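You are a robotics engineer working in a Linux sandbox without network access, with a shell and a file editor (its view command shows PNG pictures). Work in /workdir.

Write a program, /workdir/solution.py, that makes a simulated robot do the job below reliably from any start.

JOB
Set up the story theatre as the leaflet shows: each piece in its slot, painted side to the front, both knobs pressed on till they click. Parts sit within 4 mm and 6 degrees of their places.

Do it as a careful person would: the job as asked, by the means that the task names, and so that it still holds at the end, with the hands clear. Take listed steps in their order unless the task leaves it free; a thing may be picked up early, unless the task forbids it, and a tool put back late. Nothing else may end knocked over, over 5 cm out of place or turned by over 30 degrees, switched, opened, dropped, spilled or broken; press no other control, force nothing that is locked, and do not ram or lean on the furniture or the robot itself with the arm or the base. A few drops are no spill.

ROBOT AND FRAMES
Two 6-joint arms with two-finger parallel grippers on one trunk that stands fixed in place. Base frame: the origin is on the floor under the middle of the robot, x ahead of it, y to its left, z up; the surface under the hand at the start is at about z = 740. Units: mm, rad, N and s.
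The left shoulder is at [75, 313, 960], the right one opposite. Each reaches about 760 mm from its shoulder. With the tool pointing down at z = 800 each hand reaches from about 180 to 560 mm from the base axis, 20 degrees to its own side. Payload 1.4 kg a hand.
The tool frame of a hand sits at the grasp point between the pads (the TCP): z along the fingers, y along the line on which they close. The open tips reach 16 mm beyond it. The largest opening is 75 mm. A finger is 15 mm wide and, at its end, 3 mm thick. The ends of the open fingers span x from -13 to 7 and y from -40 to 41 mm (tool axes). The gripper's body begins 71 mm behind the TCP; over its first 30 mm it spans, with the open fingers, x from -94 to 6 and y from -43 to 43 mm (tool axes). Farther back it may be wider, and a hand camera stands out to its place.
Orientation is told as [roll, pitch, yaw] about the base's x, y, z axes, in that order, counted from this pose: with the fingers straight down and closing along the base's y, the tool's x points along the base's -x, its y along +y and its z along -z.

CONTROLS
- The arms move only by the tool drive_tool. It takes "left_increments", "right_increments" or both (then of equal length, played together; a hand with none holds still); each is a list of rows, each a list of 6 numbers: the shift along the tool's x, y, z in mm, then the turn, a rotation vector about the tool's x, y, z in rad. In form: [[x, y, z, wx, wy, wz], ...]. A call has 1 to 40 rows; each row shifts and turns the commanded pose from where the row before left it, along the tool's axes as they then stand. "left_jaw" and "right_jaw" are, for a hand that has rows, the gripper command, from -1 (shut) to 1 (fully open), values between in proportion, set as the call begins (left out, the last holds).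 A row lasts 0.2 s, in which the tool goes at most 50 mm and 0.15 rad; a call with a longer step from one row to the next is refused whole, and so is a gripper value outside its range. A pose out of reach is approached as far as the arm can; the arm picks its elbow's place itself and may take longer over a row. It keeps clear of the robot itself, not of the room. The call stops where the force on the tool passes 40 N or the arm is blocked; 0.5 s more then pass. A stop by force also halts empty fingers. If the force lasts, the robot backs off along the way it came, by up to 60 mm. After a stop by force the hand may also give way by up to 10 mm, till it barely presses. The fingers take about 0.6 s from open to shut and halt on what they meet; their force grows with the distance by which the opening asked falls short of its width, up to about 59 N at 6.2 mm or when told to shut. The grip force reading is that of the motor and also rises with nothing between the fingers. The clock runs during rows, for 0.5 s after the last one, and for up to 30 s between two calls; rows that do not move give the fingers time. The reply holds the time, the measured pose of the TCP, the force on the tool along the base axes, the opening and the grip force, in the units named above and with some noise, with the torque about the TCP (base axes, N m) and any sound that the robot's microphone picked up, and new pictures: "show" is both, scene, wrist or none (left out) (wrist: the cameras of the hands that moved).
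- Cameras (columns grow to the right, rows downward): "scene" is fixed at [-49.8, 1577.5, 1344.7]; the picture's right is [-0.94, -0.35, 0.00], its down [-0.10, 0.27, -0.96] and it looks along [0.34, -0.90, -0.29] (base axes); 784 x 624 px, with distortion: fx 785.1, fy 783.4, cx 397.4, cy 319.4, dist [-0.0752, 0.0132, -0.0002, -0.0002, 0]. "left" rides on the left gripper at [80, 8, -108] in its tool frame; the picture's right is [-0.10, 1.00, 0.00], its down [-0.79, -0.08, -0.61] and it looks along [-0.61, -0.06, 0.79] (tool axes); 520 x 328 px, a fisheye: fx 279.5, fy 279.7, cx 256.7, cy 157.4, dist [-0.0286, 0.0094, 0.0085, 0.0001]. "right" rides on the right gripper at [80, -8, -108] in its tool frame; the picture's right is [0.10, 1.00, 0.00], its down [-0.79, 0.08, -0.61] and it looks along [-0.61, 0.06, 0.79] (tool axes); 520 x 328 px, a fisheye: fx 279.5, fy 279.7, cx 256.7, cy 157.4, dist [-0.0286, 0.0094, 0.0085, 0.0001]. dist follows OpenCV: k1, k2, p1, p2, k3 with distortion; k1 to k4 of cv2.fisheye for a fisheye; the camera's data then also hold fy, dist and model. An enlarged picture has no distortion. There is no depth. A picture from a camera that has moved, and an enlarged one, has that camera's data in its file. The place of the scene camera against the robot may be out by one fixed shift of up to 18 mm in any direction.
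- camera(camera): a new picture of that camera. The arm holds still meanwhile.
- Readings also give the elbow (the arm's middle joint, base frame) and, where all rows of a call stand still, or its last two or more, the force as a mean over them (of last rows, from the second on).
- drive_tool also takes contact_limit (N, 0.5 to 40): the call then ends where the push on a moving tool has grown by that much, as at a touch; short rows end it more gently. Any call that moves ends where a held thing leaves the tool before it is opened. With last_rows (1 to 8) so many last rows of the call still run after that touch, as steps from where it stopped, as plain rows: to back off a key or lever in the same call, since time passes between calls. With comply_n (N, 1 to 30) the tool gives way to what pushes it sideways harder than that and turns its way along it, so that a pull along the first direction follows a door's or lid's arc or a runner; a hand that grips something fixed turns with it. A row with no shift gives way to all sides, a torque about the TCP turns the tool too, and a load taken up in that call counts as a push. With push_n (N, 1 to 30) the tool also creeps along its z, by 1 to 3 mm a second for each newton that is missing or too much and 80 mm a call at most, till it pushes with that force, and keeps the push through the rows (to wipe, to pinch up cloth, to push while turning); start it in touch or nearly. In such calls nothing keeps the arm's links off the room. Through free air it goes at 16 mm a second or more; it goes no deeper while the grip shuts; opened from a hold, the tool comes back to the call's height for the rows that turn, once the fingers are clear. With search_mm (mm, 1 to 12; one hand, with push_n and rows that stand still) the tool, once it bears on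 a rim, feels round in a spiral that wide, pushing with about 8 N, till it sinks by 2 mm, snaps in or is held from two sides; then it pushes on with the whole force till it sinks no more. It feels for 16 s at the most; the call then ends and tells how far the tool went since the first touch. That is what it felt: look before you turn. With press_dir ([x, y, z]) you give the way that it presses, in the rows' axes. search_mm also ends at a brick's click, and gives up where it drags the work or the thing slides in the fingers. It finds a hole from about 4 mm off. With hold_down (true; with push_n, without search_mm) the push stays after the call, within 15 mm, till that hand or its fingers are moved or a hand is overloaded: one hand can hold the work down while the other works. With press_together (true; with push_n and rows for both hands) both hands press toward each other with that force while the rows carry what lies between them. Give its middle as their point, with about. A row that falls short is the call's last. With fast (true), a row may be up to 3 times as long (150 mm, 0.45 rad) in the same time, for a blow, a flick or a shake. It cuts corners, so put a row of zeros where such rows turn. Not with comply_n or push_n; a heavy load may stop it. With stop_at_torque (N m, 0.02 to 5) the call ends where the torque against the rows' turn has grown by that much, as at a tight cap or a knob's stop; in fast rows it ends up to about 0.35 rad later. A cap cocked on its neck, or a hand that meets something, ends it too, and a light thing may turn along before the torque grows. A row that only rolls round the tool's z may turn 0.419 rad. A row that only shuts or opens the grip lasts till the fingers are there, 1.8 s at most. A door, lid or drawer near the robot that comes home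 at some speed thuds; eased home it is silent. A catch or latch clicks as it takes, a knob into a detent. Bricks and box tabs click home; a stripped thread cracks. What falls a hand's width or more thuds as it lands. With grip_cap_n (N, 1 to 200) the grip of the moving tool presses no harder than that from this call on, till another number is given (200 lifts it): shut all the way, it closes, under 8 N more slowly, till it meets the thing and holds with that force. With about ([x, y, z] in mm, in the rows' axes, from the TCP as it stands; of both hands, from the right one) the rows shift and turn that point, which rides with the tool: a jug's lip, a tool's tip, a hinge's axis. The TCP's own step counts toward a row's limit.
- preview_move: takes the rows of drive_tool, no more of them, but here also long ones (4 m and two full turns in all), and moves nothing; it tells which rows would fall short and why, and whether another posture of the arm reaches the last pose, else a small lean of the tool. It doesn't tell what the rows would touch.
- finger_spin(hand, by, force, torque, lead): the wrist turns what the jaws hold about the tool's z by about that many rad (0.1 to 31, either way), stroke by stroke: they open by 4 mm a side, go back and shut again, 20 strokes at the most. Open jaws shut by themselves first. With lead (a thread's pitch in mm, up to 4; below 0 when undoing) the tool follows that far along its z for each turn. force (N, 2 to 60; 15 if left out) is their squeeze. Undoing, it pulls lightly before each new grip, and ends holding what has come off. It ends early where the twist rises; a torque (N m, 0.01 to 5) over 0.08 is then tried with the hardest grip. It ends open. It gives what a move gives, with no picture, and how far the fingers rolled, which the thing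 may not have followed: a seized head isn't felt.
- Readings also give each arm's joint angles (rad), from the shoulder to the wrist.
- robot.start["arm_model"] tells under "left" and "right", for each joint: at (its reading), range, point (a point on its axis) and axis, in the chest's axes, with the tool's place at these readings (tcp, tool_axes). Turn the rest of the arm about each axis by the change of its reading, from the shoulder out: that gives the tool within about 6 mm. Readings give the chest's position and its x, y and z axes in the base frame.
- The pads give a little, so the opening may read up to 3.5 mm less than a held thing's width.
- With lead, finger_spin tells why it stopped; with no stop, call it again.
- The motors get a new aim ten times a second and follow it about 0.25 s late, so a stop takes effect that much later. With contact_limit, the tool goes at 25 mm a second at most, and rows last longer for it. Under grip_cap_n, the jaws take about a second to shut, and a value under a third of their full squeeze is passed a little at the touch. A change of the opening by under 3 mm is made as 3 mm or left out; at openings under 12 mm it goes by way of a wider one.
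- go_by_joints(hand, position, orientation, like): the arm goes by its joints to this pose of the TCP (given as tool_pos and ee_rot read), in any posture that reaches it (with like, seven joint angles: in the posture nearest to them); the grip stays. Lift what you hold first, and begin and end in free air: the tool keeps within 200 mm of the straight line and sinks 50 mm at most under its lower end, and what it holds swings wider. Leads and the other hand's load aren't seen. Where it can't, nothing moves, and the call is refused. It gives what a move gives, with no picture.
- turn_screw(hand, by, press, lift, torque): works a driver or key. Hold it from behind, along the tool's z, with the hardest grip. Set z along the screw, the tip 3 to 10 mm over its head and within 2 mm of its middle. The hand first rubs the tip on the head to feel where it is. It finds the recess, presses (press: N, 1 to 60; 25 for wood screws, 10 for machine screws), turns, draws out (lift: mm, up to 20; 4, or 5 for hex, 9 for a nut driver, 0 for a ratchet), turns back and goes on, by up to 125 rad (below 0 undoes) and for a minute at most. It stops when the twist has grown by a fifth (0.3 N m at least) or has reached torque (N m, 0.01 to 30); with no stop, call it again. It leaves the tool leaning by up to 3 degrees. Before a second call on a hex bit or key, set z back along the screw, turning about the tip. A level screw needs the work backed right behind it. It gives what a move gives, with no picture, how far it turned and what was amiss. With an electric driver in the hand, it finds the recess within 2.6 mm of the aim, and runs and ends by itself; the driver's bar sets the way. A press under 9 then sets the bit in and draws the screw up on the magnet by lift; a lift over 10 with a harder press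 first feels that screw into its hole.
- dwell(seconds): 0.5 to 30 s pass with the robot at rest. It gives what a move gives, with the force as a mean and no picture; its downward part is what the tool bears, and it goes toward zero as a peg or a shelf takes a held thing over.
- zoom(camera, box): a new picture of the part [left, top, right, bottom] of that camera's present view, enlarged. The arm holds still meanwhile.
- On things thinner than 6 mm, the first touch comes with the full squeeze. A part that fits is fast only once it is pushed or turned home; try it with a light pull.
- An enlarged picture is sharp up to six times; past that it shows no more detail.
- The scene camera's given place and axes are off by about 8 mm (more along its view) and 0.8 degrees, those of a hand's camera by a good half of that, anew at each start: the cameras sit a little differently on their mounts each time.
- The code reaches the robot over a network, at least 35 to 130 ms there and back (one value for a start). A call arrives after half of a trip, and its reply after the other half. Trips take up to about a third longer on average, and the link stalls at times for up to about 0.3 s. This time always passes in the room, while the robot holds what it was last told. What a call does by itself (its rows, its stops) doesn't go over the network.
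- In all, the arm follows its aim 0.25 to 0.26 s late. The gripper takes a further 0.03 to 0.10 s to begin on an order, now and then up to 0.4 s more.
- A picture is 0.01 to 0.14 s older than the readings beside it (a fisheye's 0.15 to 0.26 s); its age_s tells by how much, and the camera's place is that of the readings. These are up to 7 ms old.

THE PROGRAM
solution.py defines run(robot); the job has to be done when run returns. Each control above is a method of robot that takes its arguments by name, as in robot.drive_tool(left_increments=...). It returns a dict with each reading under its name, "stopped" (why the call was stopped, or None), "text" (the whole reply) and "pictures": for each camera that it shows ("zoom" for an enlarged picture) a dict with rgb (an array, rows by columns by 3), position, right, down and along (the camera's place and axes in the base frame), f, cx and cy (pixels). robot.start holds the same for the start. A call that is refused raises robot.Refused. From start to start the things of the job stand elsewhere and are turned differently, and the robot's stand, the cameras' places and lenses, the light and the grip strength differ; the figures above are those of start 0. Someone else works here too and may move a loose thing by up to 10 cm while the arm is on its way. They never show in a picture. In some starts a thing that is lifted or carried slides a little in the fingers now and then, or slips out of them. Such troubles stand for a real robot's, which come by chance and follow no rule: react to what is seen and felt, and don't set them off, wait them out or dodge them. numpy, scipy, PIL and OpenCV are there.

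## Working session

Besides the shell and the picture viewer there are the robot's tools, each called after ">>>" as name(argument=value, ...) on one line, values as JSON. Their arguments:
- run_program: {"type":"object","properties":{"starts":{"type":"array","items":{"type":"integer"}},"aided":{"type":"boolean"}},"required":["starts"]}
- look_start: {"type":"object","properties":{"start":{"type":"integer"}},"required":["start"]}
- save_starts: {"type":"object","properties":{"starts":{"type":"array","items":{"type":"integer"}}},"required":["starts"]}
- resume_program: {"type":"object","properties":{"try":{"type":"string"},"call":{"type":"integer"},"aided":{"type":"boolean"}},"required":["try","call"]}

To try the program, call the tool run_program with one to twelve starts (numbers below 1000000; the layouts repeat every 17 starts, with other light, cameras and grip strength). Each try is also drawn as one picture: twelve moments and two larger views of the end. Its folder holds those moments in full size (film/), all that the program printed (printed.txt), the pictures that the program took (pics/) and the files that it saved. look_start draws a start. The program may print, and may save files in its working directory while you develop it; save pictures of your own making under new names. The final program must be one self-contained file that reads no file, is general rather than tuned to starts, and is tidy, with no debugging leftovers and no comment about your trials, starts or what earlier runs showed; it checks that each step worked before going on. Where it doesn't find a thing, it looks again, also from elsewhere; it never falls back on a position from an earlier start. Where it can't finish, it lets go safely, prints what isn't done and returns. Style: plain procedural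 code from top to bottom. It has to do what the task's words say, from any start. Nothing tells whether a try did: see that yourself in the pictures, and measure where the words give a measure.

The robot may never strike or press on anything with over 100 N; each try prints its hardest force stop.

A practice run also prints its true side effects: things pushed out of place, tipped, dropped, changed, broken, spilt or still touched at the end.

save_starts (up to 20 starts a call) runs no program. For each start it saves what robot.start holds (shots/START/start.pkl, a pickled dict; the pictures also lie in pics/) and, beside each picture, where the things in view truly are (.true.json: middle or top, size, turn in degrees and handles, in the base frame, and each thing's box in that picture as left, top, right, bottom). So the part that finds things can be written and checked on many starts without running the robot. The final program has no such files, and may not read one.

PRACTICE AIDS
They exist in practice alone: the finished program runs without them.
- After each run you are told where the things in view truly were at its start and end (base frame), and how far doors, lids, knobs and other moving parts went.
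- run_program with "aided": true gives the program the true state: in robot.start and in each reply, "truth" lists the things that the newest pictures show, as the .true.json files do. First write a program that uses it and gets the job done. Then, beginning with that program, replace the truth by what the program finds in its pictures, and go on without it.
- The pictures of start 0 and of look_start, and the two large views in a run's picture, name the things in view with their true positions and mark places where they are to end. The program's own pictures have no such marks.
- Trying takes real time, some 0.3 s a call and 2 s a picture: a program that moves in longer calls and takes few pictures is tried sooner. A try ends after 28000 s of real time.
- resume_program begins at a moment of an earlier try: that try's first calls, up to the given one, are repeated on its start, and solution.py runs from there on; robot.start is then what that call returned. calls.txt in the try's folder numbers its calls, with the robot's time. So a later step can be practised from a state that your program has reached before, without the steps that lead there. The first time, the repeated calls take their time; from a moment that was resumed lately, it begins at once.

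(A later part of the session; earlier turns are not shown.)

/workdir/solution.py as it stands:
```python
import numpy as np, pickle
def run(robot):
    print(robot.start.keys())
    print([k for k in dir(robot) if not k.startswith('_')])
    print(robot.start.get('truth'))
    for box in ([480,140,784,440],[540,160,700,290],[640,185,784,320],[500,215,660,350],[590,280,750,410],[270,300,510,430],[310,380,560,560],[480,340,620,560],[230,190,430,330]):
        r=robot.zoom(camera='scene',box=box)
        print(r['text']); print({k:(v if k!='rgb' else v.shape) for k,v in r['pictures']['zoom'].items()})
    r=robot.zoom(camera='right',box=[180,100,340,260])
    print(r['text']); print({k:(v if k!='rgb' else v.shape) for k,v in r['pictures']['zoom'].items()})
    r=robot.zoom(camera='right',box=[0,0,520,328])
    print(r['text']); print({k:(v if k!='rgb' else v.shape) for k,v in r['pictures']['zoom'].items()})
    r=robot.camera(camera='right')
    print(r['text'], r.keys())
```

View /workdir/v/a.png

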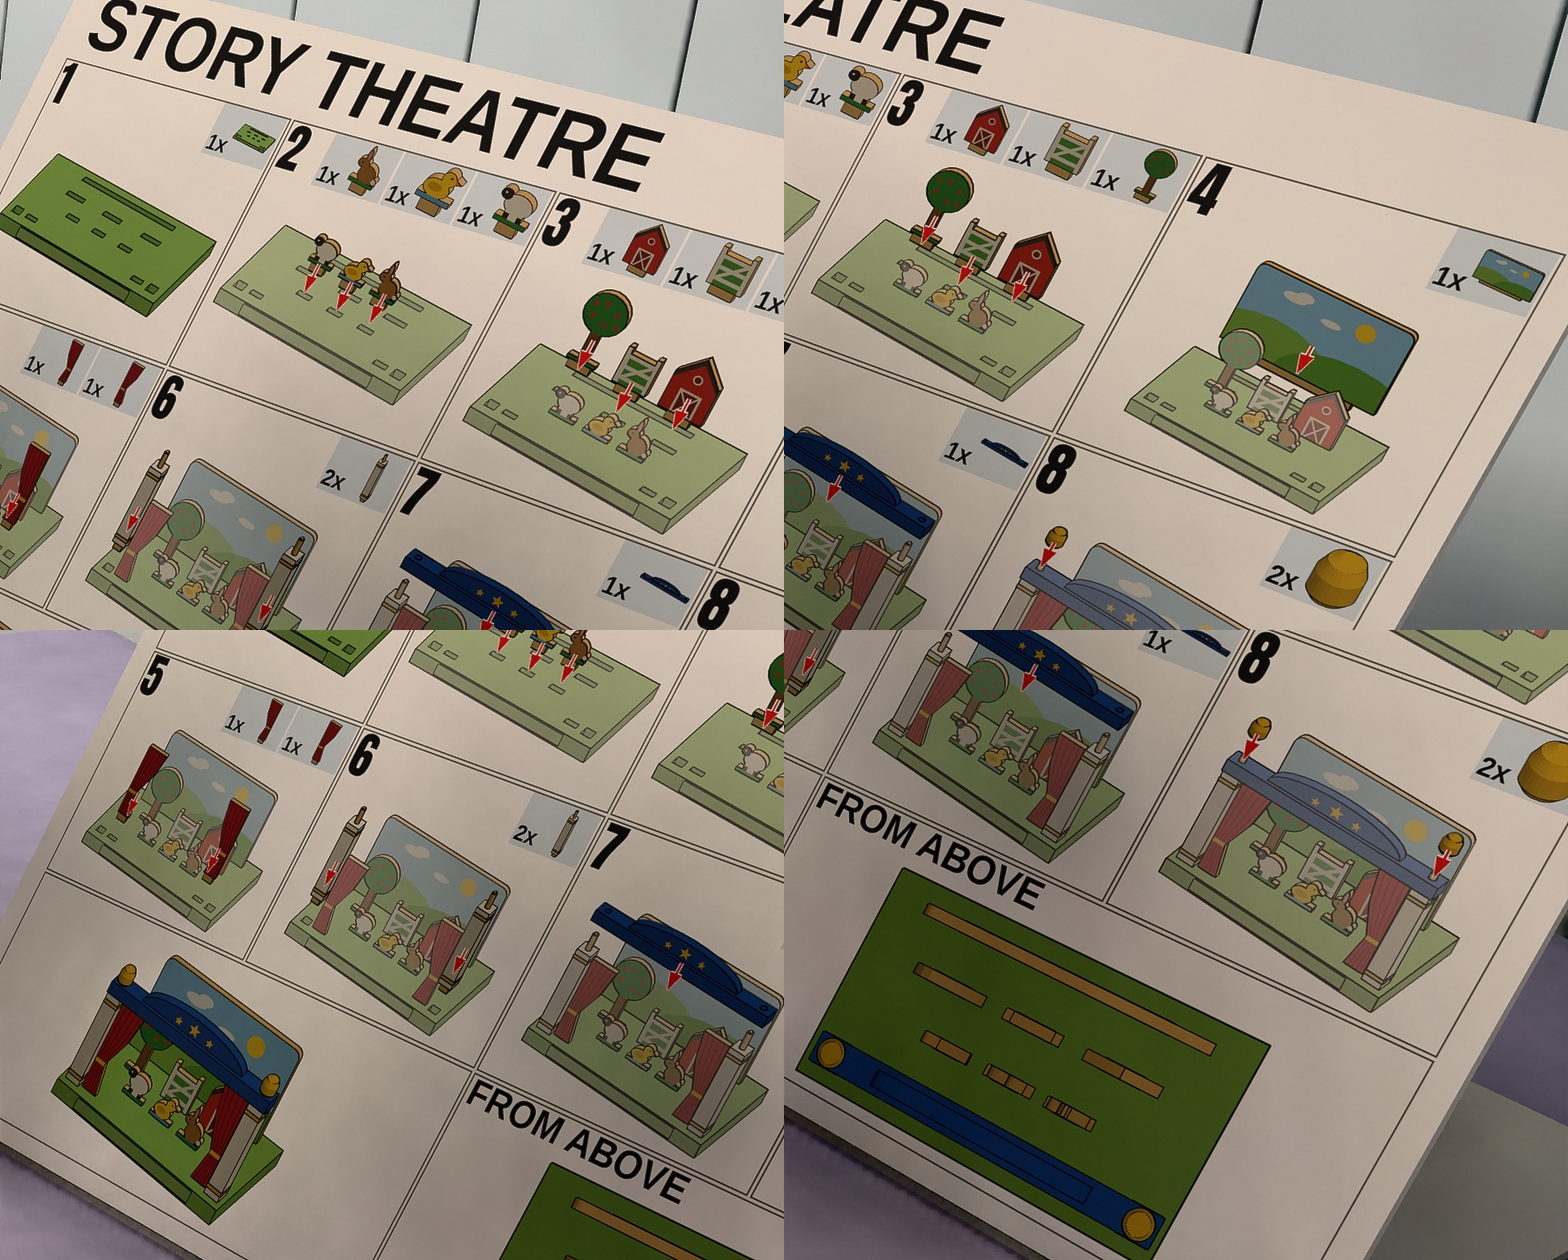

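View /workdir/v/b.png

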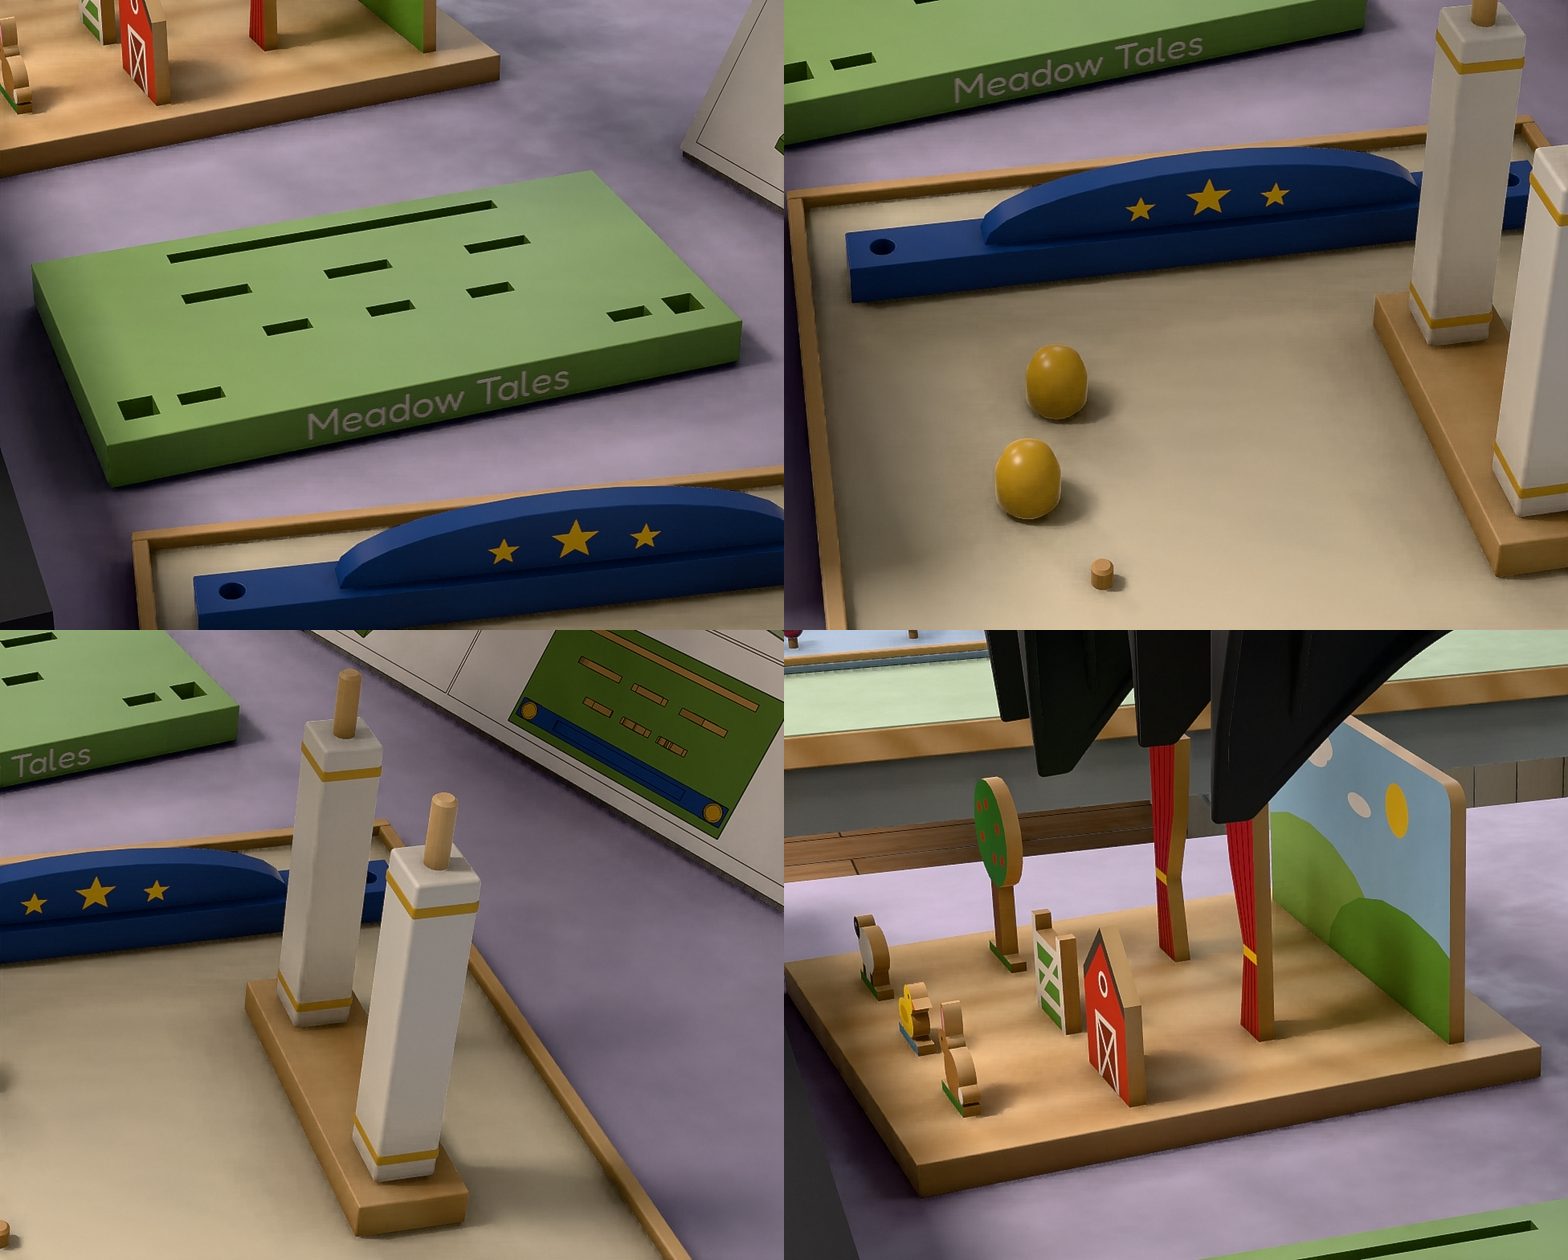

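View /workdir/runs/003_start1/film.png

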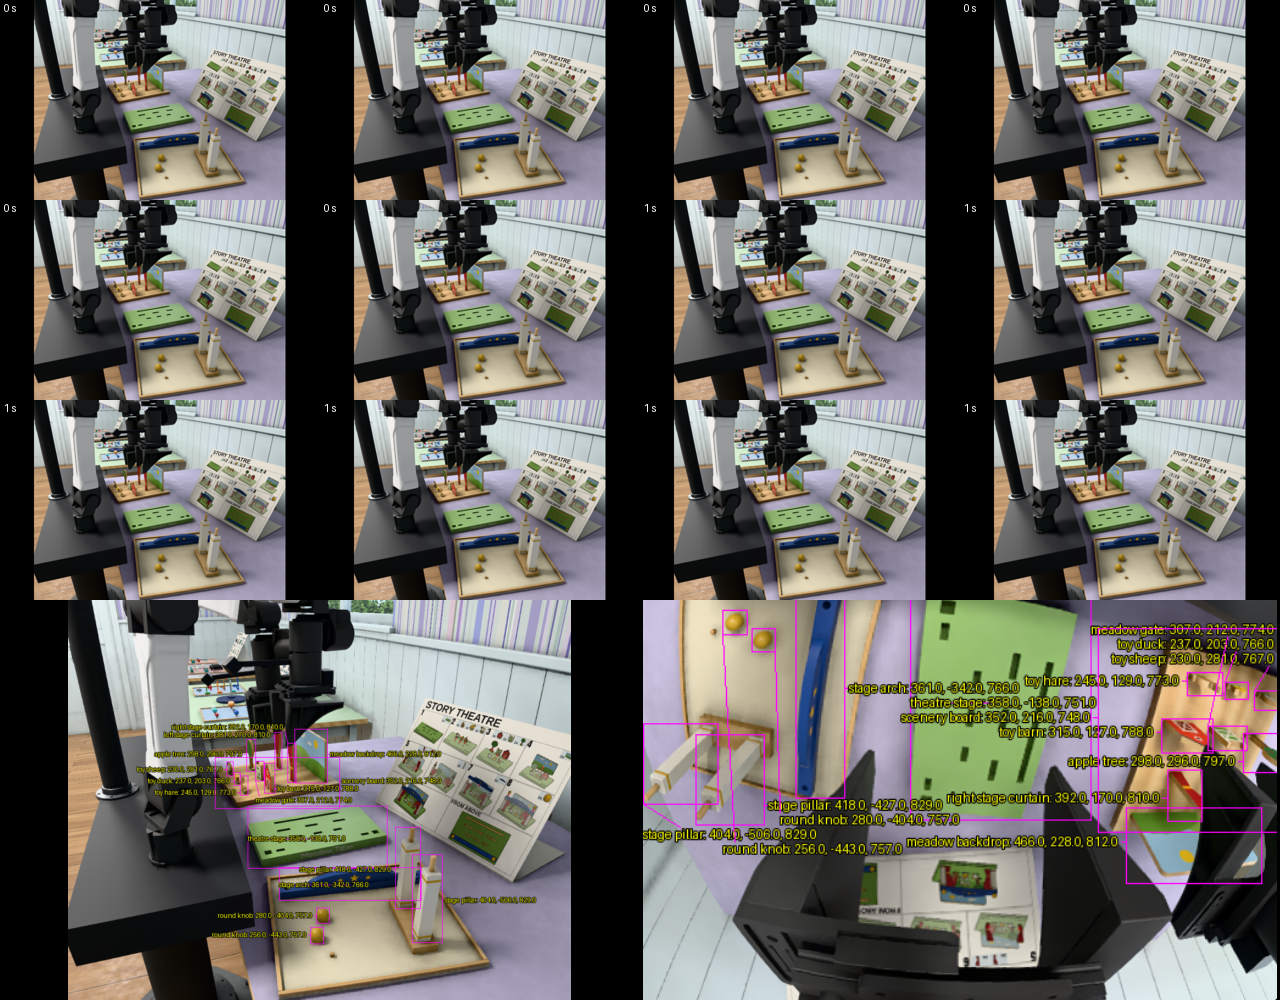

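```bash
cd /workdir
cat > lay.py <<'EOF'
import pickle,numpy as np,json
def things(i):
    th={}
    for c in ['scene','left','right']:
        for t in json.load(open(f'/workdir/shots/{i}/pics/000_{c}.true.json'))['things']:
            th[(t['name'],tuple(t['centre']))]=t
    return list(th.values())
def R2(a): a=np.radians(a); return np.array([[np.cos(a),-np.sin(a)],[np.sin(a),np.cos(a)]])
if __name__=='__main__':
    rel={}
    for i in range(17):
        T=things(i); g=lambda n:[t for t in T if t['name']==n]
        b=g('scenery board'); tr=g('theatre tray')
        if b:
            for t in T:
                if t['size'][1]==8: rel.setdefault(t['name'],[]).append(R2(-b[0]['yaw'])@(np.array(t['centre'][:2])-b[0]['centre'][:2]))
        if tr:
            for t in g('stage pillar'):
                p=R2(-tr[0]['yaw'])@(np.array(t['centre'][:2])-tr[0]['centre'][:2]); rel.setdefault('pillar%d'%(p[0]>40),[]).append(p)
        f=lambda n:' '.join('(%d,%d,%d)'%(t['centre'][0],t['centre'][1],t['yaw']) for t in g(n))
        print(i,'stage',f('theatre stage'),'back',f('meadow backdrop'),'arch',f('stage arch'),'pil',f('stage pillar'),'knob',f('round knob'))
    for k,v in rel.items(): print(k,np.mean(v,0).round(1),np.std(v,0).round(1))
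    from scipy.spatial.transform import Rotation as Ro
    for i in (0,5):
      s=pickle.load(open(f'shots/{i}/start.pkl','rb'))
      for h in ('left','right'):
        m=s['arm_model'][h]; P=np.array(m['point']);A=np.array(m['axis']);tcp=np.array(m['tcp']);X=np.array(m['tool_axes'])
        ref=[0,0,0,np.pi/2,np.pi/2,np.pi/2,0]
        for j in range(7):
            if j==2: continue
            R=Ro.from_rotvec(A[j]/np.linalg.norm(A[j])*(ref[j]-m['at'][j])).as_matrix()
            P[j+1:]=(P[j+1:]-P[j])@R.T+P[j];A[j+1:]=A[j+1:]@R.T;tcp=R@(tcp-P[j])+P[j];X=X@R.T
        print(h,P.round(1).tolist(),A.round(2).tolist(),tcp.round(1),X.round(3).tolist())
EOF
python3 lay.py
```

```text
0 stage (587,11,-81) back (589,326,-98) arch (389,-20,-118) pil (594,-327,-93) (590,-407,-93) knob (467,-246,58) (450,-399,-93)
1 stage (358,-138,0) back (466,228,-84) arch (361,-342,-10) pil (418,-427,-100) (404,-506,-100) knob (280,-404,-100) (256,-443,-52)
2 stage (533,52,-84) back (580,434,-73) arch (284,-197,88) pil (563,-261,-91) (562,-341,-91) knob (423,-260,-91) (416,-317,25)
3 stage (318,9,-173) back (474,366,-100) arch (347,-188,0) pil (417,-264,-90) (416,-344,-90) knob (277,-262,-90) (276,-342,-90)
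4 stage (466,-43,-161) back (631,296,-74) arch (447,-199,180) pil (577,-358,-89) (579,-438,-89) knob (438,-361,-89) (439,-441,-89)
5 stage (466,6,136) back (546,336,-88) arch (460,-268,6) pil (537,-335,-84) (545,-415,-84) knob (382,-318,130) (389,-375,-37)
6 stage (375,-52,32) back (577,261,-93) arch (376,-324,18) pil (465,-374,-72) (490,-450,-72) knob (332,-417,-72) (357,-493,-72)
7 stage (409,51,171) back (532,403,-76) arch (450,-167,6) pil (527,-234,-84) (535,-314,-84) knob (387,-248,-84) (387,-288,126)
8 stage (570,-38,179) back (605,243,-97) arch (388,-40,91) pil (550,-324,-89) (551,-404,-89) knob (410,-325,-89) (425,-410,40)
9 stage (531,152,179) back (552,453,-87) arch (311,96,-93) pil (544,-222,-80) (558,-301,-80) knob (401,-212,-44) (421,-326,-80)
10 stage (380,89,34) back (515,420,-105) arch (411,-134,0) pil (481,-209,-90) (481,-289,-90) knob (333,-178,28) (341,-289,-90)
11 stage (546,81,-8) back (635,364,-84) arch (550,-130,-14) pil (599,-220,-104) (580,-297,-104) knob (464,-186,-104) (444,-264,-104)
12 stage (480,-55,98) back (630,279,-84) arch (532,-301,5) pil (608,-370,-85) (614,-449,-85) knob (468,-381,-85) (472,-437,-108)
13 stage (373,-110,36) back (508,230,-95) arch (384,-376,-6) pil (446,-457,-96) (439,-537,-96) knob (302,-329,176) (299,-523,-96)
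14 stage (425,-5,-26) back (573,276,-100) arch (483,-235,-9) pil (541,-320,-99) (529,-399,-99) knob (402,-299,-99) (375,-361,140)
15 stage (540,50,89) back (589,391,-93) arch (503,-218,-3) pil (569,-297,-93) (564,-377,-93) knob (429,-289,-93) (438,-380,-104)
16 stage (356,142,90) back (560,466,-81) arch (484,-140,8) pil (563,-205,-82) (573,-284,-82) knob (424,-224,-82) (435,-303,-82)
pillar0 [-4.6 69.9] [0.6 0.4]
pillar1 [75.3 69.7] [0.5 0.3]
toy sheep [ -76.7 -115.3] [0.6 0.4]
toy duck [   1.5 -115.4] [0.7 0.2]
toy hare [  76.2 -115. ] [0.6 0.4]
apple tree [-85.  -45.3] [0.4 0.3]
meadow gate [  0.  -45.2] [0.5 0.2]
toy barn [ 85.1 -45. ] [0.4 0.8]
meadow backdrop [ -0.  114.9] [0.5 0.3]
left stage curtain [-50.   34.8] [0.5 0.3]
right stage curtain [50. 35.] [0.2 0.5]
left [[60.0, 300.0, -40.9], [80.0, 300.0, 0.0], [80.0, 300.0, 0.0], [80.0, 300.0, 264.0], [325.0, 299.9, 324.0], [364.4, 300.0, 250.0], [325.0, 300.0, 214.7]] [[0.0, 0.0, -1.0], [0.0, 1.0, 0.0], [0.0, 0.0, 0.0], [0.0, 1.0, -0.0], [0.0, 1.0, -0.0], [1.0, -0.0, 0.0], [-0.0, -0.0, 1.0]] [281.  300.   83.7] [[-1.0, -0.0, -0.0], [-0.0, 1.0, 0.0], [0.0, 0.0, -1.0]]
right [[60.0, -300.0, -40.9], [80.0, -299.9, 0.0], [80.0, -299.9, 0.0], [80.0, -300.0, 264.0], [325.0, -300.0, 324.0], [364.4, -300.0, 250.0], [325.0, -300.0, 214.7]] [[0.0, 0.0, 1.0], [0.0, 1.0, 0.0], [0.0, 0.0, 0.0], [0.0, 1.0, 0.0], [0.0, 1.0, 0.0], [-1.0, -0.0, -0.0], [0.0, -0.0, -1.0]] [ 281.  -300.    83.7] [[-1.0, -0.0, 0.0], [-0.0, 1.0, -0.0], [0.0, -0.0, -1.0]]
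left [[60.0, 300.0, -40.9], [80.0, 300.0, 0.0], [80.0, 300.0, 0.0], [80.0, 300.0, 264.0], [325.0, 300.0, 324.0], [364.5, 300.0, 250.0], [325.0, 300.0, 214.7]] [[0.0, 0.0, -1.0], [-0.0, 1.0, 0.0], [0.0, 0.0, 0.0], [-0.0, 1.0, 0.0], [-0.0, 1.0, 0.0], [1.0, 0.0, -0.0], [0.0, -0.0, 1.0]] [281.  300.   83.7] [[-1.0, 0.0, 0.0], [-0.0, 1.0, 0.0], [-0.0, 0.0, -1.0]]
right [[60.0, -300.0, -40.9], [80.0, -300.0, -0.0], [80.0, -300.0, -0.0], [80.0, -300.0, 264.0], [325.0, -300.0, 324.0], [364.5, -300.0, 250.0], [325.0, -300.0, 214.7]] [[0.0, 0.0, 1.0], [-0.0, 1.0, 0.0], [0.0, 0.0, 0.0], [-0.0, 1.0, 0.0], [-0.0, 1.0, 0.0], [-1.0, -0.0, 0.0], [-0.0, -0.0, -1.0]] [ 281.  -300.    83.7] [[-1.0, -0.0, 0.0], [-0.0, 1.0, -0.0], [-0.0, -0.0, -1.0]]
```

```bash
cd /workdir; cat > kin.py <<'EOF'
import numpy as np
def Rx(a): c,s=np.cos(a),np.sin(a); return np.array([[1,0,0],[0,c,-s],[0,s,c]])
def Ry(a): c,s=np.cos(a),np.sin(a); return np.array([[c,0,s],[0,1,0],[-s,0,c]])
def Rz(a): c,s=np.cos(a),np.sin(a); return np.array([[c,-s,0],[s,c,0],[0,0,1]])
DOWN=np.diag([-1.,1,-1])
def ik(hand,R,p):
    """returns q, margin (mm-ish; >0 feasible)"""
    base=np.array([60,300 if hand=='left' else -300,960.])
    w=p-44*R[:,0]-166.3*R[:,2]-base
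    phi=np.arctan2(w[1],w[0]); L=Rz(-phi)@R; z=L[:,2]
    th=np.arctan2(-z[2],z[0]); d=np.arcsin(np.clip(z[1],-1,1))
    M=(Ry(th-np.pi/2)@Rx(d)).T@L@DOWN.T
    psi=np.arctan2(M[1,0],M[0,0])
    r=np.hypot(w[0],w[1])-20-74*np.cos(th); h=w[2]+74*np.sin(th)
    D=np.hypot(r,h); a,b=264,252.24
    if D>a+b-0.01: return None,a+b-D-20
    e=np.arccos(np.clip((D*D-a*a-b*b)/(2*a*b),-1,1))
    q2=np.arctan2(r,h)-np.arctan2(b*np.sin(e),a+b*np.cos(e)); q3=e+0.2402
    q4=th+np.pi/2-q2-q3
    m=min(a+b-D, 200*(1.536-abs(q4)),200*(1.536-abs(d)),200*(2.059-abs(psi)),200*(3.054-q3),200*(q2+1.536))
    return np.array([phi,q2,q3,q4,d,psi]),m
if __name__=='__main__':
    print(ik('left',Rz(.009)@DOWN,np.array([236.8,492,990.6])))
    for z in (780,820,860,900,940,980):
        out=[]
        for tilt in (0,10,20,30,45,60,90):
            R=Ry(-np.radians(tilt))@DOWN
            ok=[r for r in range(50,900,2) if ik('left',R,np.array([60+r,300,z]))[1]>0]
            out.append((tilt,min(ok),max(ok)))
        ok=[r for r in range(50,900,2) if ik('left',Rz(np.pi/2)@DOWN,np.array([60+r,300,z]))[1]>0]
        print(z,out,'yaw90',min(ok),max(ok))
EOF
python3 kin.py
```

```text
(array([ 0.71676793,  0.07864128,  1.70176065,  1.36119072,  0.        ,
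       -0.70776793]), np.float64(34.961855155595515))
780 [(0, 50, 488), (10, 76, 530), (20, 122, 572), (30, 172, 614), (45, 242, 674), (60, 290, 720), (90, 572, 758)] yaw90 68 530
820 [(0, 50, 482), (10, 50, 522), (20, 50, 566), (30, 78, 610), (45, 220, 670), (60, 290, 722), (90, 550, 766)] yaw90 50 524
860 [(0, 50, 470), (10, 50, 514), (20, 50, 556), (30, 60, 600), (45, 130, 664), (60, 270, 718), (90, 516, 772)] yaw90 50 512
900 [(0, 50, 452), (10, 50, 500), (20, 50, 544), (30, 50, 588), (45, 112, 654), (60, 180, 712), (90, 464, 776)] yaw90 50 494
940 [(0, 50, 424), (10, 50, 480), (20, 50, 526), (30, 50, 572), (45, 88, 642), (60, 160, 702), (90, 342, 774)] yaw90 50 466
980 [(0, 62, 384), (10, 52, 454), (20, 50, 506), (30, 50, 552), (45, 88, 624), (60, 130, 690), (90, 318, 772)] yaw90 96 426
```

```bash
cd /workdir; cat > base0.py <<'EOF'
import numpy as np, pickle, time
from scipy.spatial.transform import Rotation as Ro
def Rx(a): c,s=np.cos(a),np.sin(a); return np.array([[1,0,0],[0,c,-s],[0,s,c]])
def Ry(a): c,s=np.cos(a),np.sin(a); return np.array([[c,0,s],[0,1,0],[-s,0,c]])
def Rz(a): c,s=np.cos(a),np.sin(a); return np.array([[c,-s,0],[s,c,0],[0,0,1]])
DOWN=np.diag([-1.,1,-1])
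np.set_printoptions(precision=2,suppress=True,linewidth=200)
S={}
def rd(h,r=None):
    r=r or S['last']; a=r[h+'_ee_rot']
    return Rz(a[2])@Ry(a[1])@Rx(a[0])@DOWN, np.array(r[h+'_tool_pos'])
def init(robot):
    S['robot']=robot; S['last']=robot.start; S['log']=[]
    for h in ('left','right'): S[h]=rd(h)
def go(h,R,p,step=35,rot=0.12,hold=0,pr=True,**kw):
    R0,p0=S[h]; p=np.array(p,float)
    w=Ro.from_matrix(R0.T@R).as_rotvec()
    n=int(max(1,np.ceil(np.linalg.norm(p-p0)/step),np.ceil(np.linalg.norm(w)/rot)))
    rows=[]
    for i in range(n):
        Ri=R0@Ro.from_rotvec(w*i/n).as_matrix()
        rows.append([float(x) for x in np.r_[Ri.T@(p-p0)/n,w/n]])
    rows+=[[0.]*6]*hold
    if 'jaw' in kw: kw[h+'_jaw']=kw.pop('jaw')
    r=S['robot'].drive_tool(**{h+'_increments':rows},**kw)
    S[h]=(R,p); S['last']=r
    Rm,pm=rd(h)
    if pr: print(h,'t',r['time'],'cmd',p,'err',pm-p,'rot',np.degrees(Ro.from_matrix(Rm@R.T).as_rotvec()),'F',r[h+'_ft_force'],'gap',r[h+'_finger_gap'],r['stopped'] or '')
    return r
EOF
cat base0.py > solution.py; cat >> solution.py <<'EOF'
def run(robot):
    init(robot)
    go('left',DOWN,[300,250,980])
    r=go('right',DOWN,[330,-180,900],jaw=-1); print(r['text']); print(r.keys())
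    go('right',DOWN,[330,-180,900],hold=4)
    for i in range(8): go('right',DOWN,[330+i+1,-180,900])
    for i in range(8): go('right',DOWN,[338-i-1,-180,900])
    for i in range(6): go('right',DOWN,[330,-180+i+1,900])
    for i in range(6): go('right',DOWN,[330,-174,900-i-1])
    for i in range(6): go('right',DOWN,[330,-174,894+i+1])
    for i in range(6): go('right',Ry(0.01*(i+1))@DOWN,[330,-174,900])
    for i in range(6): go('right',Rz(0.01*(i+1))@Ry(0.06)@DOWN,[330,-174,900])
    go('right',DOWN,[358,-35,830])
    go('right',DOWN,[358,-35,765],step=10)
    r=go('right',DOWN,[358,-35,735],contact_limit=4); print(r['text'])
    R,p=rd('right')
    S['right']=(DOWN,p)
    go('right',DOWN,p+[0,0,0],hold=2)
    go('right',DOWN,p+[0,0,10])
    for i in range(4): go('right',DOWN,p+[0,20*(i+1)+80,10],step=10)
    for i in range(4): go('right',DOWN,p+[0,-20*(i+1)-15,10],step=10)
    go('right',DOWN,p+[0,-80,10],step=10)
    go('right',DOWN,p+[0,-80,150])
EOF
```

```text
(no output)
```

>>> run_program(starts=[1])

```text
start 1: the program ran to its end; ended at 63 s after 64 calls; force stops 0; side effects: none; picture: runs/004_start1/film.png
truly, at the start (base frame, mm): theatre stage middle [358.0, -138.0, 751.0], turned 0.0 degrees; toy sheep middle [230.0, 281.0, 767.0], turned -84.0 degrees; toy duck middle [237.0, 203.0, 766.0], turned -84.0 degrees; toy hare middle [245.0, 129.0, 773.0], turned -84.0 degrees; apple tree middle [298.0, 296.0, 797.0], turned -84.0 degrees; meadow gate middle [307.0, 212.0, 774.0], turned -84.0 degrees; toy barn middle [315.0, 127.0, 788.0], turned -84.0 degrees; meadow backdrop middle [466.0, 228.0, 812.0], turned -84.0 degrees; left stage curtain middle [381.0, 270.0, 810.0], turned -84.0 degrees; right stage curtain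 middle [392.0, 170.0, 810.0], turned -84.0 degrees; stage arch middle [361.0, -342.0, 766.0], turned -10.0 degrees; stage pillar middle [418.0, -427.0, 829.0], turned -100.0 degrees; stage pillar middle [404.0, -506.0, 829.0], turned -100.0 degrees; round knob middle [280.0, -404.0, 757.0], turned -100.0 degrees; round knob middle [256.0, -443.0, 757.0], turned -52.0 degrees; scenery board middle [352.0, 216.0, 748.0], turned -84.0 degrees
truly, at the end (base frame, mm): theatre stage middle [358.0, -209.0, 751.0], turned -4.0 degrees; toy sheep middle [229.0, 284.0, 767.0], turned -84.0 degrees; toy duck middle [237.0, 206.0, 766.0], turned -84.0 degrees; toy hare middle [244.0, 132.0, 773.0], turned -84.0 degrees; apple tree middle [298.0, 299.0, 797.0], turned -84.0 degrees; meadow gate middle [306.0, 215.0, 774.0], turned -84.0 degrees; toy barn middle [315.0, 130.0, 788.0], turned -84.0 degrees; meadow backdrop middle [466.0, 230.0, 812.0], turned -84.0 degrees; left stage curtain middle [381.0, 272.0, 810.0], turned -84.0 degrees; right stage curtain middle [391.0, 173.0, 810.0], turned -84.0 degrees; stage arch middle [357.0, -350.0, 766.0], turned -7.0 degrees; stage pillar middle [417.0, -434.0, 829.0], turned -97.0 degrees; stage pillar middle [408.0, -513.0, 829.0], turned -97.0 degrees; round knob middle [278.0, -416.0, 757.0], turned -97.0 degrees; round knob middle [256.0, -457.0, 757.0], turned -50.0 degrees; scenery board middle [351.0, 219.0, 748.0], turned -84.0 degrees

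right t 45.7 cmd [358. -35. 735.] err [-1.5 -0.6 22. ] rot [0.11 0.52 0.29] F [-3.6, -1.7, 1.1] gap 0.0 stopped in row 1 (right hand): the force on the tool changed by as much as was asked; the commanded pose now lies on the row's line, as far along as the tool got
time: 45.7
left_tool_pos: [302.0, 249.9, 978.8]
left_ee_rot: [0.003, -0.007, 0.007]
left_ft_force: [1.1, 0.0, -0.2]
left_moment: [0.06, 0.0, 0.01]
left_finger_gap: 75.0
left_grasp_force: 0.2
left_joint angles: [0.176, 0.063, 0.0, 1.765, 1.307, 1.576, 0.183]
left_elbow: [96.1, 293.9, 1223.0]
right_tool_pos: [356.5, -35.6, 757.0]
right_ee_rot: [0.002, 0.009, 0.005]
right_ft_force: [-3.6, -1.7, 1.1]
right_moment: [-0.03, -0.06, 0.03]
right_finger_gap: 0.0
right_grasp_force: 31.5
right_joint angles: [0.658, 0.86, 0.0, 1.517, 0.77, 1.564, 0.653]
right_elbow: [234.1, -165.2, 1132.2]
right joints allow a turn about the tool's z of: [1.396, -2.793]
chest position: [0.1, -0.1, 960.0]
chest axes: [[1.0, 0.0, 0.0], [0.0, 1.0, 0.0], [0.0, 0.0, 1.0]]
stopped in row 1 (right hand): the force on the tool changed by as much as was asked; the commanded pose now lies on the row's line, as far along as the tool got
right t 46.9 cmd [356.5 -35.6 757. ] err [0.2 0.2 0.2] rot [0.17 0.4  0.29] F [6.6, 4.2, 0.4] gap 0.0 
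right t 47.7 cmd [356.5 -35.6 767. ] err [ 0.3  0.3 -3.5] rot [0.17 0.29 0.29] F [0.6, 0.3, -4.2] gap 0.0 
right t 50.3 cmd [356.5  64.4 767. ] err [3.2 2.1 1.6] rot [ 0.92 -0.28  0.29] F [-7.0, -7.8, 1.2] gap 0.0 
right t 51.2 cmd [356.5  84.4 767. ] err [3.7 2.8 1.2] rot [ 0.92 -0.28  0.29] F [-7.1, -9.4, 1.2] gap 0.0 
right t 52.2 cmd [356.5 104.4 767. ] err [  4.2 -10.3   1.5] rot [-2.06 -0.42  1.08] F [-3.3, -10.0, 1.9] gap 0.0 
right t 53.1 cmd [356.5 124.4 767. ] err [  3.8 -26.6   2. ] rot [-2.57 -0.54  1.08] F [-0.8, -7.7, 4.5] gap 0.0 
right t 57.9 cmd [356.5 -70.6 767. ] err [ 2.3 -1.9 -0.3] rot [ 2.98  0.25 -1.5 ] F [3.8, 7.0, -0.9] gap 0.0 
right t 58.8 cmd [356.5 -90.6 767. ] err [ 2.7 -0.2  0.4] rot [ 3.5   0.18 -1.5 ] F [4.1, 5.2, -1.4] gap 0.0 
right t 59.8 cmd [ 356.5 -110.6  767. ] err [3.9 1.9 0.8] rot [ 4.12 -0.06 -1.72] F [4.6, 6.9, 0.0] gap 0.0 
right t 60.8 cmd [ 356.5 -130.6  767. ] err [5.  4.6 1.3] rot [ 4.92 -0.37 -1.88] F [4.9, 6.9, 0.9] gap 0.0 
right t 61.8 cmd [ 356.5 -115.6  767. ] err [ 4.5 -9.5  0.8] rot [ 1.78 -0.69 -0.1 ] F [-4.2, -2.5, 2.6] gap 0.0 
right t 63.2 cmd [ 356.5 -115.6  907. ] err [  5.6 -11.9  -3.5] rot [ 0.86 -0.86 -0.11] F [1.1, 0.4, -3.3] gap 0.0
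```

```bash
cd /workdir; grep -E '^(left|right) t' runs/004_start1/printed.txt | head -52 | cut -c1-150; grep -A3 dict_keys runs/004_start1/printed.txt | head -1
```

```text
left t 2.0 cmd [300. 250. 980.] err [ 2.2 -1.1 -1.1] rot [ 0.29 -0.51  1.32] F [4.1, -1.0, 0.9] gap 75.0 
right t 3.3 cmd [ 330. -180.  900.] err [-3.8  0.1  2.9] rot [-0.11  0.92 -0.29] F [0.5, 0.2, 2.1] gap 0.0 
right t 4.9 cmd [ 330. -180.  900.] err [-0.8  0.6  1.6] rot [ 0.17  0.29 -0.23] F [-2.8, -0.7, 1.1] gap 0.0 
right t 5.7 cmd [ 331. -180.  900.] err [-1.4  0.7  1.2] rot [ 0.12  0.4  -0.17] F [-5.8, -1.6, -0.7] gap 0.0 
right t 6.5 cmd [ 332. -180.  900.] err [-0.9  0.8  0.7] rot [ 0.12  0.4  -0.17] F [-6.3, -1.1, -1.4] gap 0.0 
right t 7.2 cmd [ 333. -180.  900.] err [-1.4  0.8  0.6] rot [ 0.12  0.4  -0.17] F [-6.5, -2.1, -0.9] gap 0.0 
right t 8.0 cmd [ 334. -180.  900.] err [-1.3  0.8  0.5] rot [ 0.12  0.4  -0.17] F [-6.1, -1.1, -1.1] gap 0.0 
right t 8.8 cmd [ 335. -180.  900.] err [-0.3  1.4  0.8] rot [ 0.23  0.29 -0.23] F [-6.3, 0.1, -1.8] gap 0.0 
right t 9.5 cmd [ 336. -180.  900.] err [-1.   0.8  0.2] rot [ 0.23  0.29 -0.23] F [-6.3, -1.5, -1.5] gap 0.0 
right t 10.3 cmd [ 337. -180.  900.] err [-0.6  1.5  0.9] rot [ 0.23  0.17 -0.23] F [-7.2, -2.5, -1.1] gap 0.0 
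right t 11.1 cmd [ 338. -180.  900.] err [-0.7  1.2  0.2] rot [ 0.23  0.17 -0.23] F [-6.2, -1.4, -0.6] gap 0.0 
right t 11.8 cmd [ 337. -180.  900.] err [0.1 1.5 0.4] rot [ 0.23  0.17 -0.11] F [-1.6, -0.1, -0.9] gap 0.0 
right t 12.6 cmd [ 336. -180.  900.] err [1.1 1.3 0.5] rot [ 0.23  0.17 -0.23] F [2.2, 2.0, 1.2] gap 0.0 
right t 13.4 cmd [ 335. -180.  900.] err [ 0.2  0.9 -0.7] rot [ 0.12  0.52 -0.12] F [4.5, 1.5, 1.2] gap 0.0 
right t 14.2 cmd [ 334. -180.  900.] err [-1.2  0.9 -0.6] rot [ 0.11  0.52 -0.  ] F [5.7, 2.8, 0.9] gap 0.0 
right t 14.9 cmd [ 333. -180.  900.] err [-0.3  0.5 -0.6] rot [ 0.11  0.4  -0.11] F [5.8, 2.4, 0.6] gap 0.0 
right t 15.7 cmd [ 332. -180.  900.] err [-0.7  0.3 -0.3] rot [ 0.11  0.52 -0.  ] F [5.5, 2.0, 0.2] gap 0.0 
right t 16.5 cmd [ 331. -180.  900.] err [-1.1  0.3 -0.9] rot [0.11 0.52 0.11] F [6.7, 1.1, -0.1] gap 0.0 
right t 17.3 cmd [ 330. -180.  900.] err [ 0.   0.3 -0.6] rot [0.11 0.4  0.11] F [6.3, 1.9, -0.3] gap 0.0 
right t 18.1 cmd [ 330. -179.  900.] err [-0.6 -0.5 -0.3] rot [0.11 0.4  0.23] F [6.6, 2.3, 0.3] gap 0.0 
right t 18.8 cmd [ 330. -178.  900.] err [-1.1 -0.4 -0.5] rot [0.11 0.4  0.29] F [5.9, 0.9, 1.0] gap 0.0 
right t 19.6 cmd [ 330. -177.  900.] err [-1.3 -0.8 -0.2] rot [0.11 0.4  0.29] F [1.9, -0.4, -1.3] gap 0.0 
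right t 20.4 cmd [ 330. -176.  900.] err [-1.2 -0.7 -0.1] rot [0.23 0.29 0.29] F [-2.2, -1.4, -2.0] gap 0.0 
right t 21.1 cmd [ 330. -175.  900.] err [-1.3 -1.2 -0.2] rot [0.23 0.29 0.29] F [-1.7, -1.5, -1.0] gap 0.0 
right t 21.9 cmd [ 330. -174.  900.] err [-1.1 -0.8  0.1] rot [0.23 0.29 0.29] F [-5.0, -3.1, -0.6] gap 0.0 
right t 22.7 cmd [ 330. -174.  899.] err [-1.2 -0.4  1. ] rot [0.23 0.29 0.29] F [-4.4, -2.2, 0.4] gap 0.0 
right t 23.5 cmd [ 330. -174.  898.] err [-0.8 -0.4  1.3] rot [0.23 0.17 0.17] F [1.4, -0.5, 2.5] gap 0.0 
right t 24.2 cmd [ 330. -174.  897.] err [-0.4 -0.3  2.1] rot [0.29 0.12 0.23] F [0.1, -0.9, 2.4] gap 0.0 
right t 25.0 cmd [ 330. -174.  896.] err [-0.9 -0.4  1.7] rot [0.23 0.12 0.29] F [0.5, -1.6, 1.7] gap 0.0 
right t 25.8 cmd [ 330. -174.  895.] err [-0.8 -0.5  1.5] rot [0.23 0.12 0.23] F [0.0, -1.2, 2.7] gap 0.0 
right t 26.6 cmd [ 330. -174.  894.] err [-0.4 -0.3  1.9] rot [0.23 0.12 0.23] F [0.0, -0.2, 1.9] gap 0.0 
right t 27.3 cmd [ 330. -174.  895.] err [-0.3 -0.3  0.9] rot [0.23 0.12 0.23] F [-2.3, -0.6, 2.0] gap 0.0 
right t 28.1 cmd [ 330. -174.  896.] err [-0.5 -0.1  0.2] rot [0.23 0.12 0.29] F [0.5, -0.2, 0.3] gap 0.0 
right t 28.9 cmd [ 330. -174.  897.] err [ 0.1  0.  -0.3] rot [0.29 0.   0.23] F [-4.0, -2.8, -1.0] gap 0.0 
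right t 29.6 cmd [ 330. -174.  898.] err [ 0.2  0.3 -0.9] rot [0.29 0.   0.29] F [-3.1, -2.4, -2.2] gap 0.0 
right t 30.4 cmd [ 330. -174.  899.] err [-0.4  0.  -1.1] rot [0.23 0.12 0.23] F [-1.6, -0.5, -2.4] gap 0.0 
right t 31.2 cmd [ 330. -174.  900.] err [ 0.5  0.2 -1. ] rot [0.29 0.   0.23] F [-1.7, -0.2, -2.3] gap 0.0 
right t 32.0 cmd [ 330. -174.  900.] err [0.8 0.  0.2] rot [ 0.23 -0.17  0.23] F [-5.3, -2.5, -0.8] gap 0.0 
right t 32.8 cmd [ 330. -174.  900.] err [0.4 0.5 0.1] rot [ 0.12 -0.34  0.34] F [-6.0, -3.4, -0.7] gap 0.0 
right t 33.7 cmd [ 330. -174.  900.] err [ 1.4 -0.3  0.5] rot [-0.23 -0.17  0.12] F [-1.4, 0.0, 0.6] gap 0.0 
right t 34.5 cmd [ 330. -174.  900.] err [ 0.9 -0.8  0.3] rot [-0.23 -0.57  0.01] F [-6.9, -1.0, -0.9] gap 0.0 
right t 35.3 cmd [ 330. -174.  900.] err [ 1.4 -0.5  0. ] rot [-0.17 -0.69 -0.11] F [-6.3, -2.0, -0.5] gap 0.0 
right t 36.1 cmd [ 330. -174.  900.] err [ 1.4 -1.   0. ] rot [-0.29 -0.74 -0.33] F [-6.6, -1.8, -0.8] gap 0.0 
right t 36.9 cmd [ 330. -174.  900.] err [ 0.9 -0.1  0.2] rot [-0.28 -0.52 -0.56] F [-6.1, -2.1, -0.7] gap 0.0 
right t 37.6 cmd [ 330. -174.  900.] err [ 1.  -0.3  0.4] rot [-0.28 -0.52 -0.5 ] F [-6.0, -2.1, -1.2] gap 0.0 
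right t 38.4 cmd [ 330. -174.  900.] err [ 1.  -0.4  0.6] rot [-0.27 -0.47 -0.61] F [-6.4, -3.2, -0.9] gap 0.0 
right t 39.2 cmd [ 330. -174.  900.] err [ 0.9 -0.8  0.9] rot [-0.27 -0.35 -0.56] F [-6.2, -2.4, -0.4] gap 0.0 
right t 39.9 cmd [ 330. -174.  900.] err [ 1.3 -0.4  0. ] rot [-0.27 -0.3  -0.67] F [-5.2, -2.5, -1.4] gap 0.0 
right t 40.7 cmd [ 330. -174.  900.] err [ 1.4 -0.8  0.3] rot [-0.28 -0.19 -0.61] F [-6.2, -3.3, -1.1] gap 0.0 
right t 42.3 cmd [358. -35. 830.] err [-1.3 -0.7  1.1] rot [0.4  0.4  0.97] F [-4.7, -5.1, 0.5] gap 0.0 
right t 44.3 cmd [358. -35. 765.] err [-1.8 -0.4  2.6] rot [0.11 0.52 0.4 ] F [-0.5, -0.4, 3.4] gap 0.0 
right t 45.7 cmd [358. -35. 735.] err [-1.5 -0.6 22. ] rot [0.11 0.52 0.29] F [-3.6, -1.7, 1.1] gap 0.0 stopped in row 1 (right hand): the force on th
dict_keys(['stopped', 'text', 'time', 'left_tool_pos', 'left_ee_rot', 'left_ft_force', 'left_moment', 'left_finger_gap', 'left_grasp_force', 'left_joint angles', 'left_elbow', 'right_tool_pos', 'right_ee_rot', 'right_ft_force', 'right_moment', 'right_finger_gap', 'right_grasp_force', 'right_joint angles', 'right_elbow', "right joints allow a turn about the tool's z of", 'chest position', 'chest axes', 'pictures'])
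```

```bash
cd /workdir; cat >> base0.py <<'EOF'
def camrel(h):
    p=S['robot'].start['pictures'][h]; R,t=rd(h,S['robot'].start)
    return R.T@np.c_[p['right'],p['down'],p['along']], R.T@(p['position']-t)
def lookat(h,tgt,dist,az,tilt,off=20):
    R=Rz(np.radians(az))@Ry(-np.radians(tilt))@DOWN
    Rc,c=camrel(h); o=np.radians(off); d=R@np.array([-np.sin(o),0,np.cos(o)])
    return R,np.array(tgt)-dist*d-R@c
def snap(h,tag,boxes=()):
    r=S['robot'].dwell(seconds=0.6); S['last']=r
    rr={k:v for k,v in r.items() if k not in('pictures','text')}
    S['log'].append((tag,h,rr,S['robot'].camera(camera=h)['pictures'][h]))
    for b in boxes: S['log'].append((tag,h,rr,S['robot'].zoom(camera=h,box=b)['pictures']['zoom']))
def proj(pic,P):
    X=(np.array(P)-pic['position'])@np.c_[pic['right'],pic['down'],pic['along']]
    if pic.get('model')=='fisheye':
        r=np.hypot(X[0],X[1]); t=np.arctan2(r,X[2]); k=pic['dist']; td=t*(1+k[0]*t**2+k[1]*t**4+k[2]*t**6+k[3]*t**8)
        return np.array([pic['cx'],pic['cy']])+pic['f']*X[:2]/r*td
    return np.array([pic['cx'],pic['cy']])+pic['f']*X[:2]/X[2]
EOF
cat base0.py > solution.py; cat >> solution.py <<'EOF'
def run(robot):
    init(robot)
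    st=[480,-55,762]
    for b in ([345,270,520,385],[520,225,690,415],[180,195,350,380]):
        S['log'].append(('scene','scene',None,robot.zoom(camera='scene',box=b)['pictures']['zoom']))
    for h,s in (('left',1),('right',-1)):
        home=S[h]
        for (dist,az,tilt) in ((420,-30,20),(330,-40,15),(300,0,25),(280,-80,10),(300,-20,-5),(260,-45,0),(300,40,30),(330,-110,25),(260,0,45),(400,-10,10)):
            R,p=lookat(h,st,dist,az*s,tilt)
            go(h,R,p,step=45,rot=.14)
            snap(h,'stage',[[150,0,370,180]] if dist==260 else [])
        go(h,*home,step=45,rot=.14)
    for (tgt,dist,az,tilt) in (([516,267,756],420,0,25),([470,260,780],330,0,50),([470,260,780],330,-25,45),([470,260,780],330,25,45),([500,267,756],330,-60,10)):
        go('left',*lookat('left',tgt,dist,az,tilt),step=45,rot=.14)
        snap('left','board',[[160,0,290,130],[230,0,360,130],[160,60,290,190],[230,60,360,190]] if tilt>40 else [])
    go('left',DOWN,[260,460,960])
    for (tgt,dist,az,tilt) in (([538,-380,746],420,0,25),([470,-400,746],260,0,45),([610,-410,830],330,0,55),([532,-301,760],300,60,40),([500,-380,756],330,-60,10)):
        go('right',*lookat('right',tgt,dist,az,tilt),step=45,rot=.14)
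        snap('right','tray',[[160,0,290,130],[230,0,360,130],[160,60,290,190],[230,60,360,190]] if tilt>35 else [])
    pickle.dump((robot.start,S['log']),open('data.pkl','wb'))
EOF
```

```text
(no output)
```

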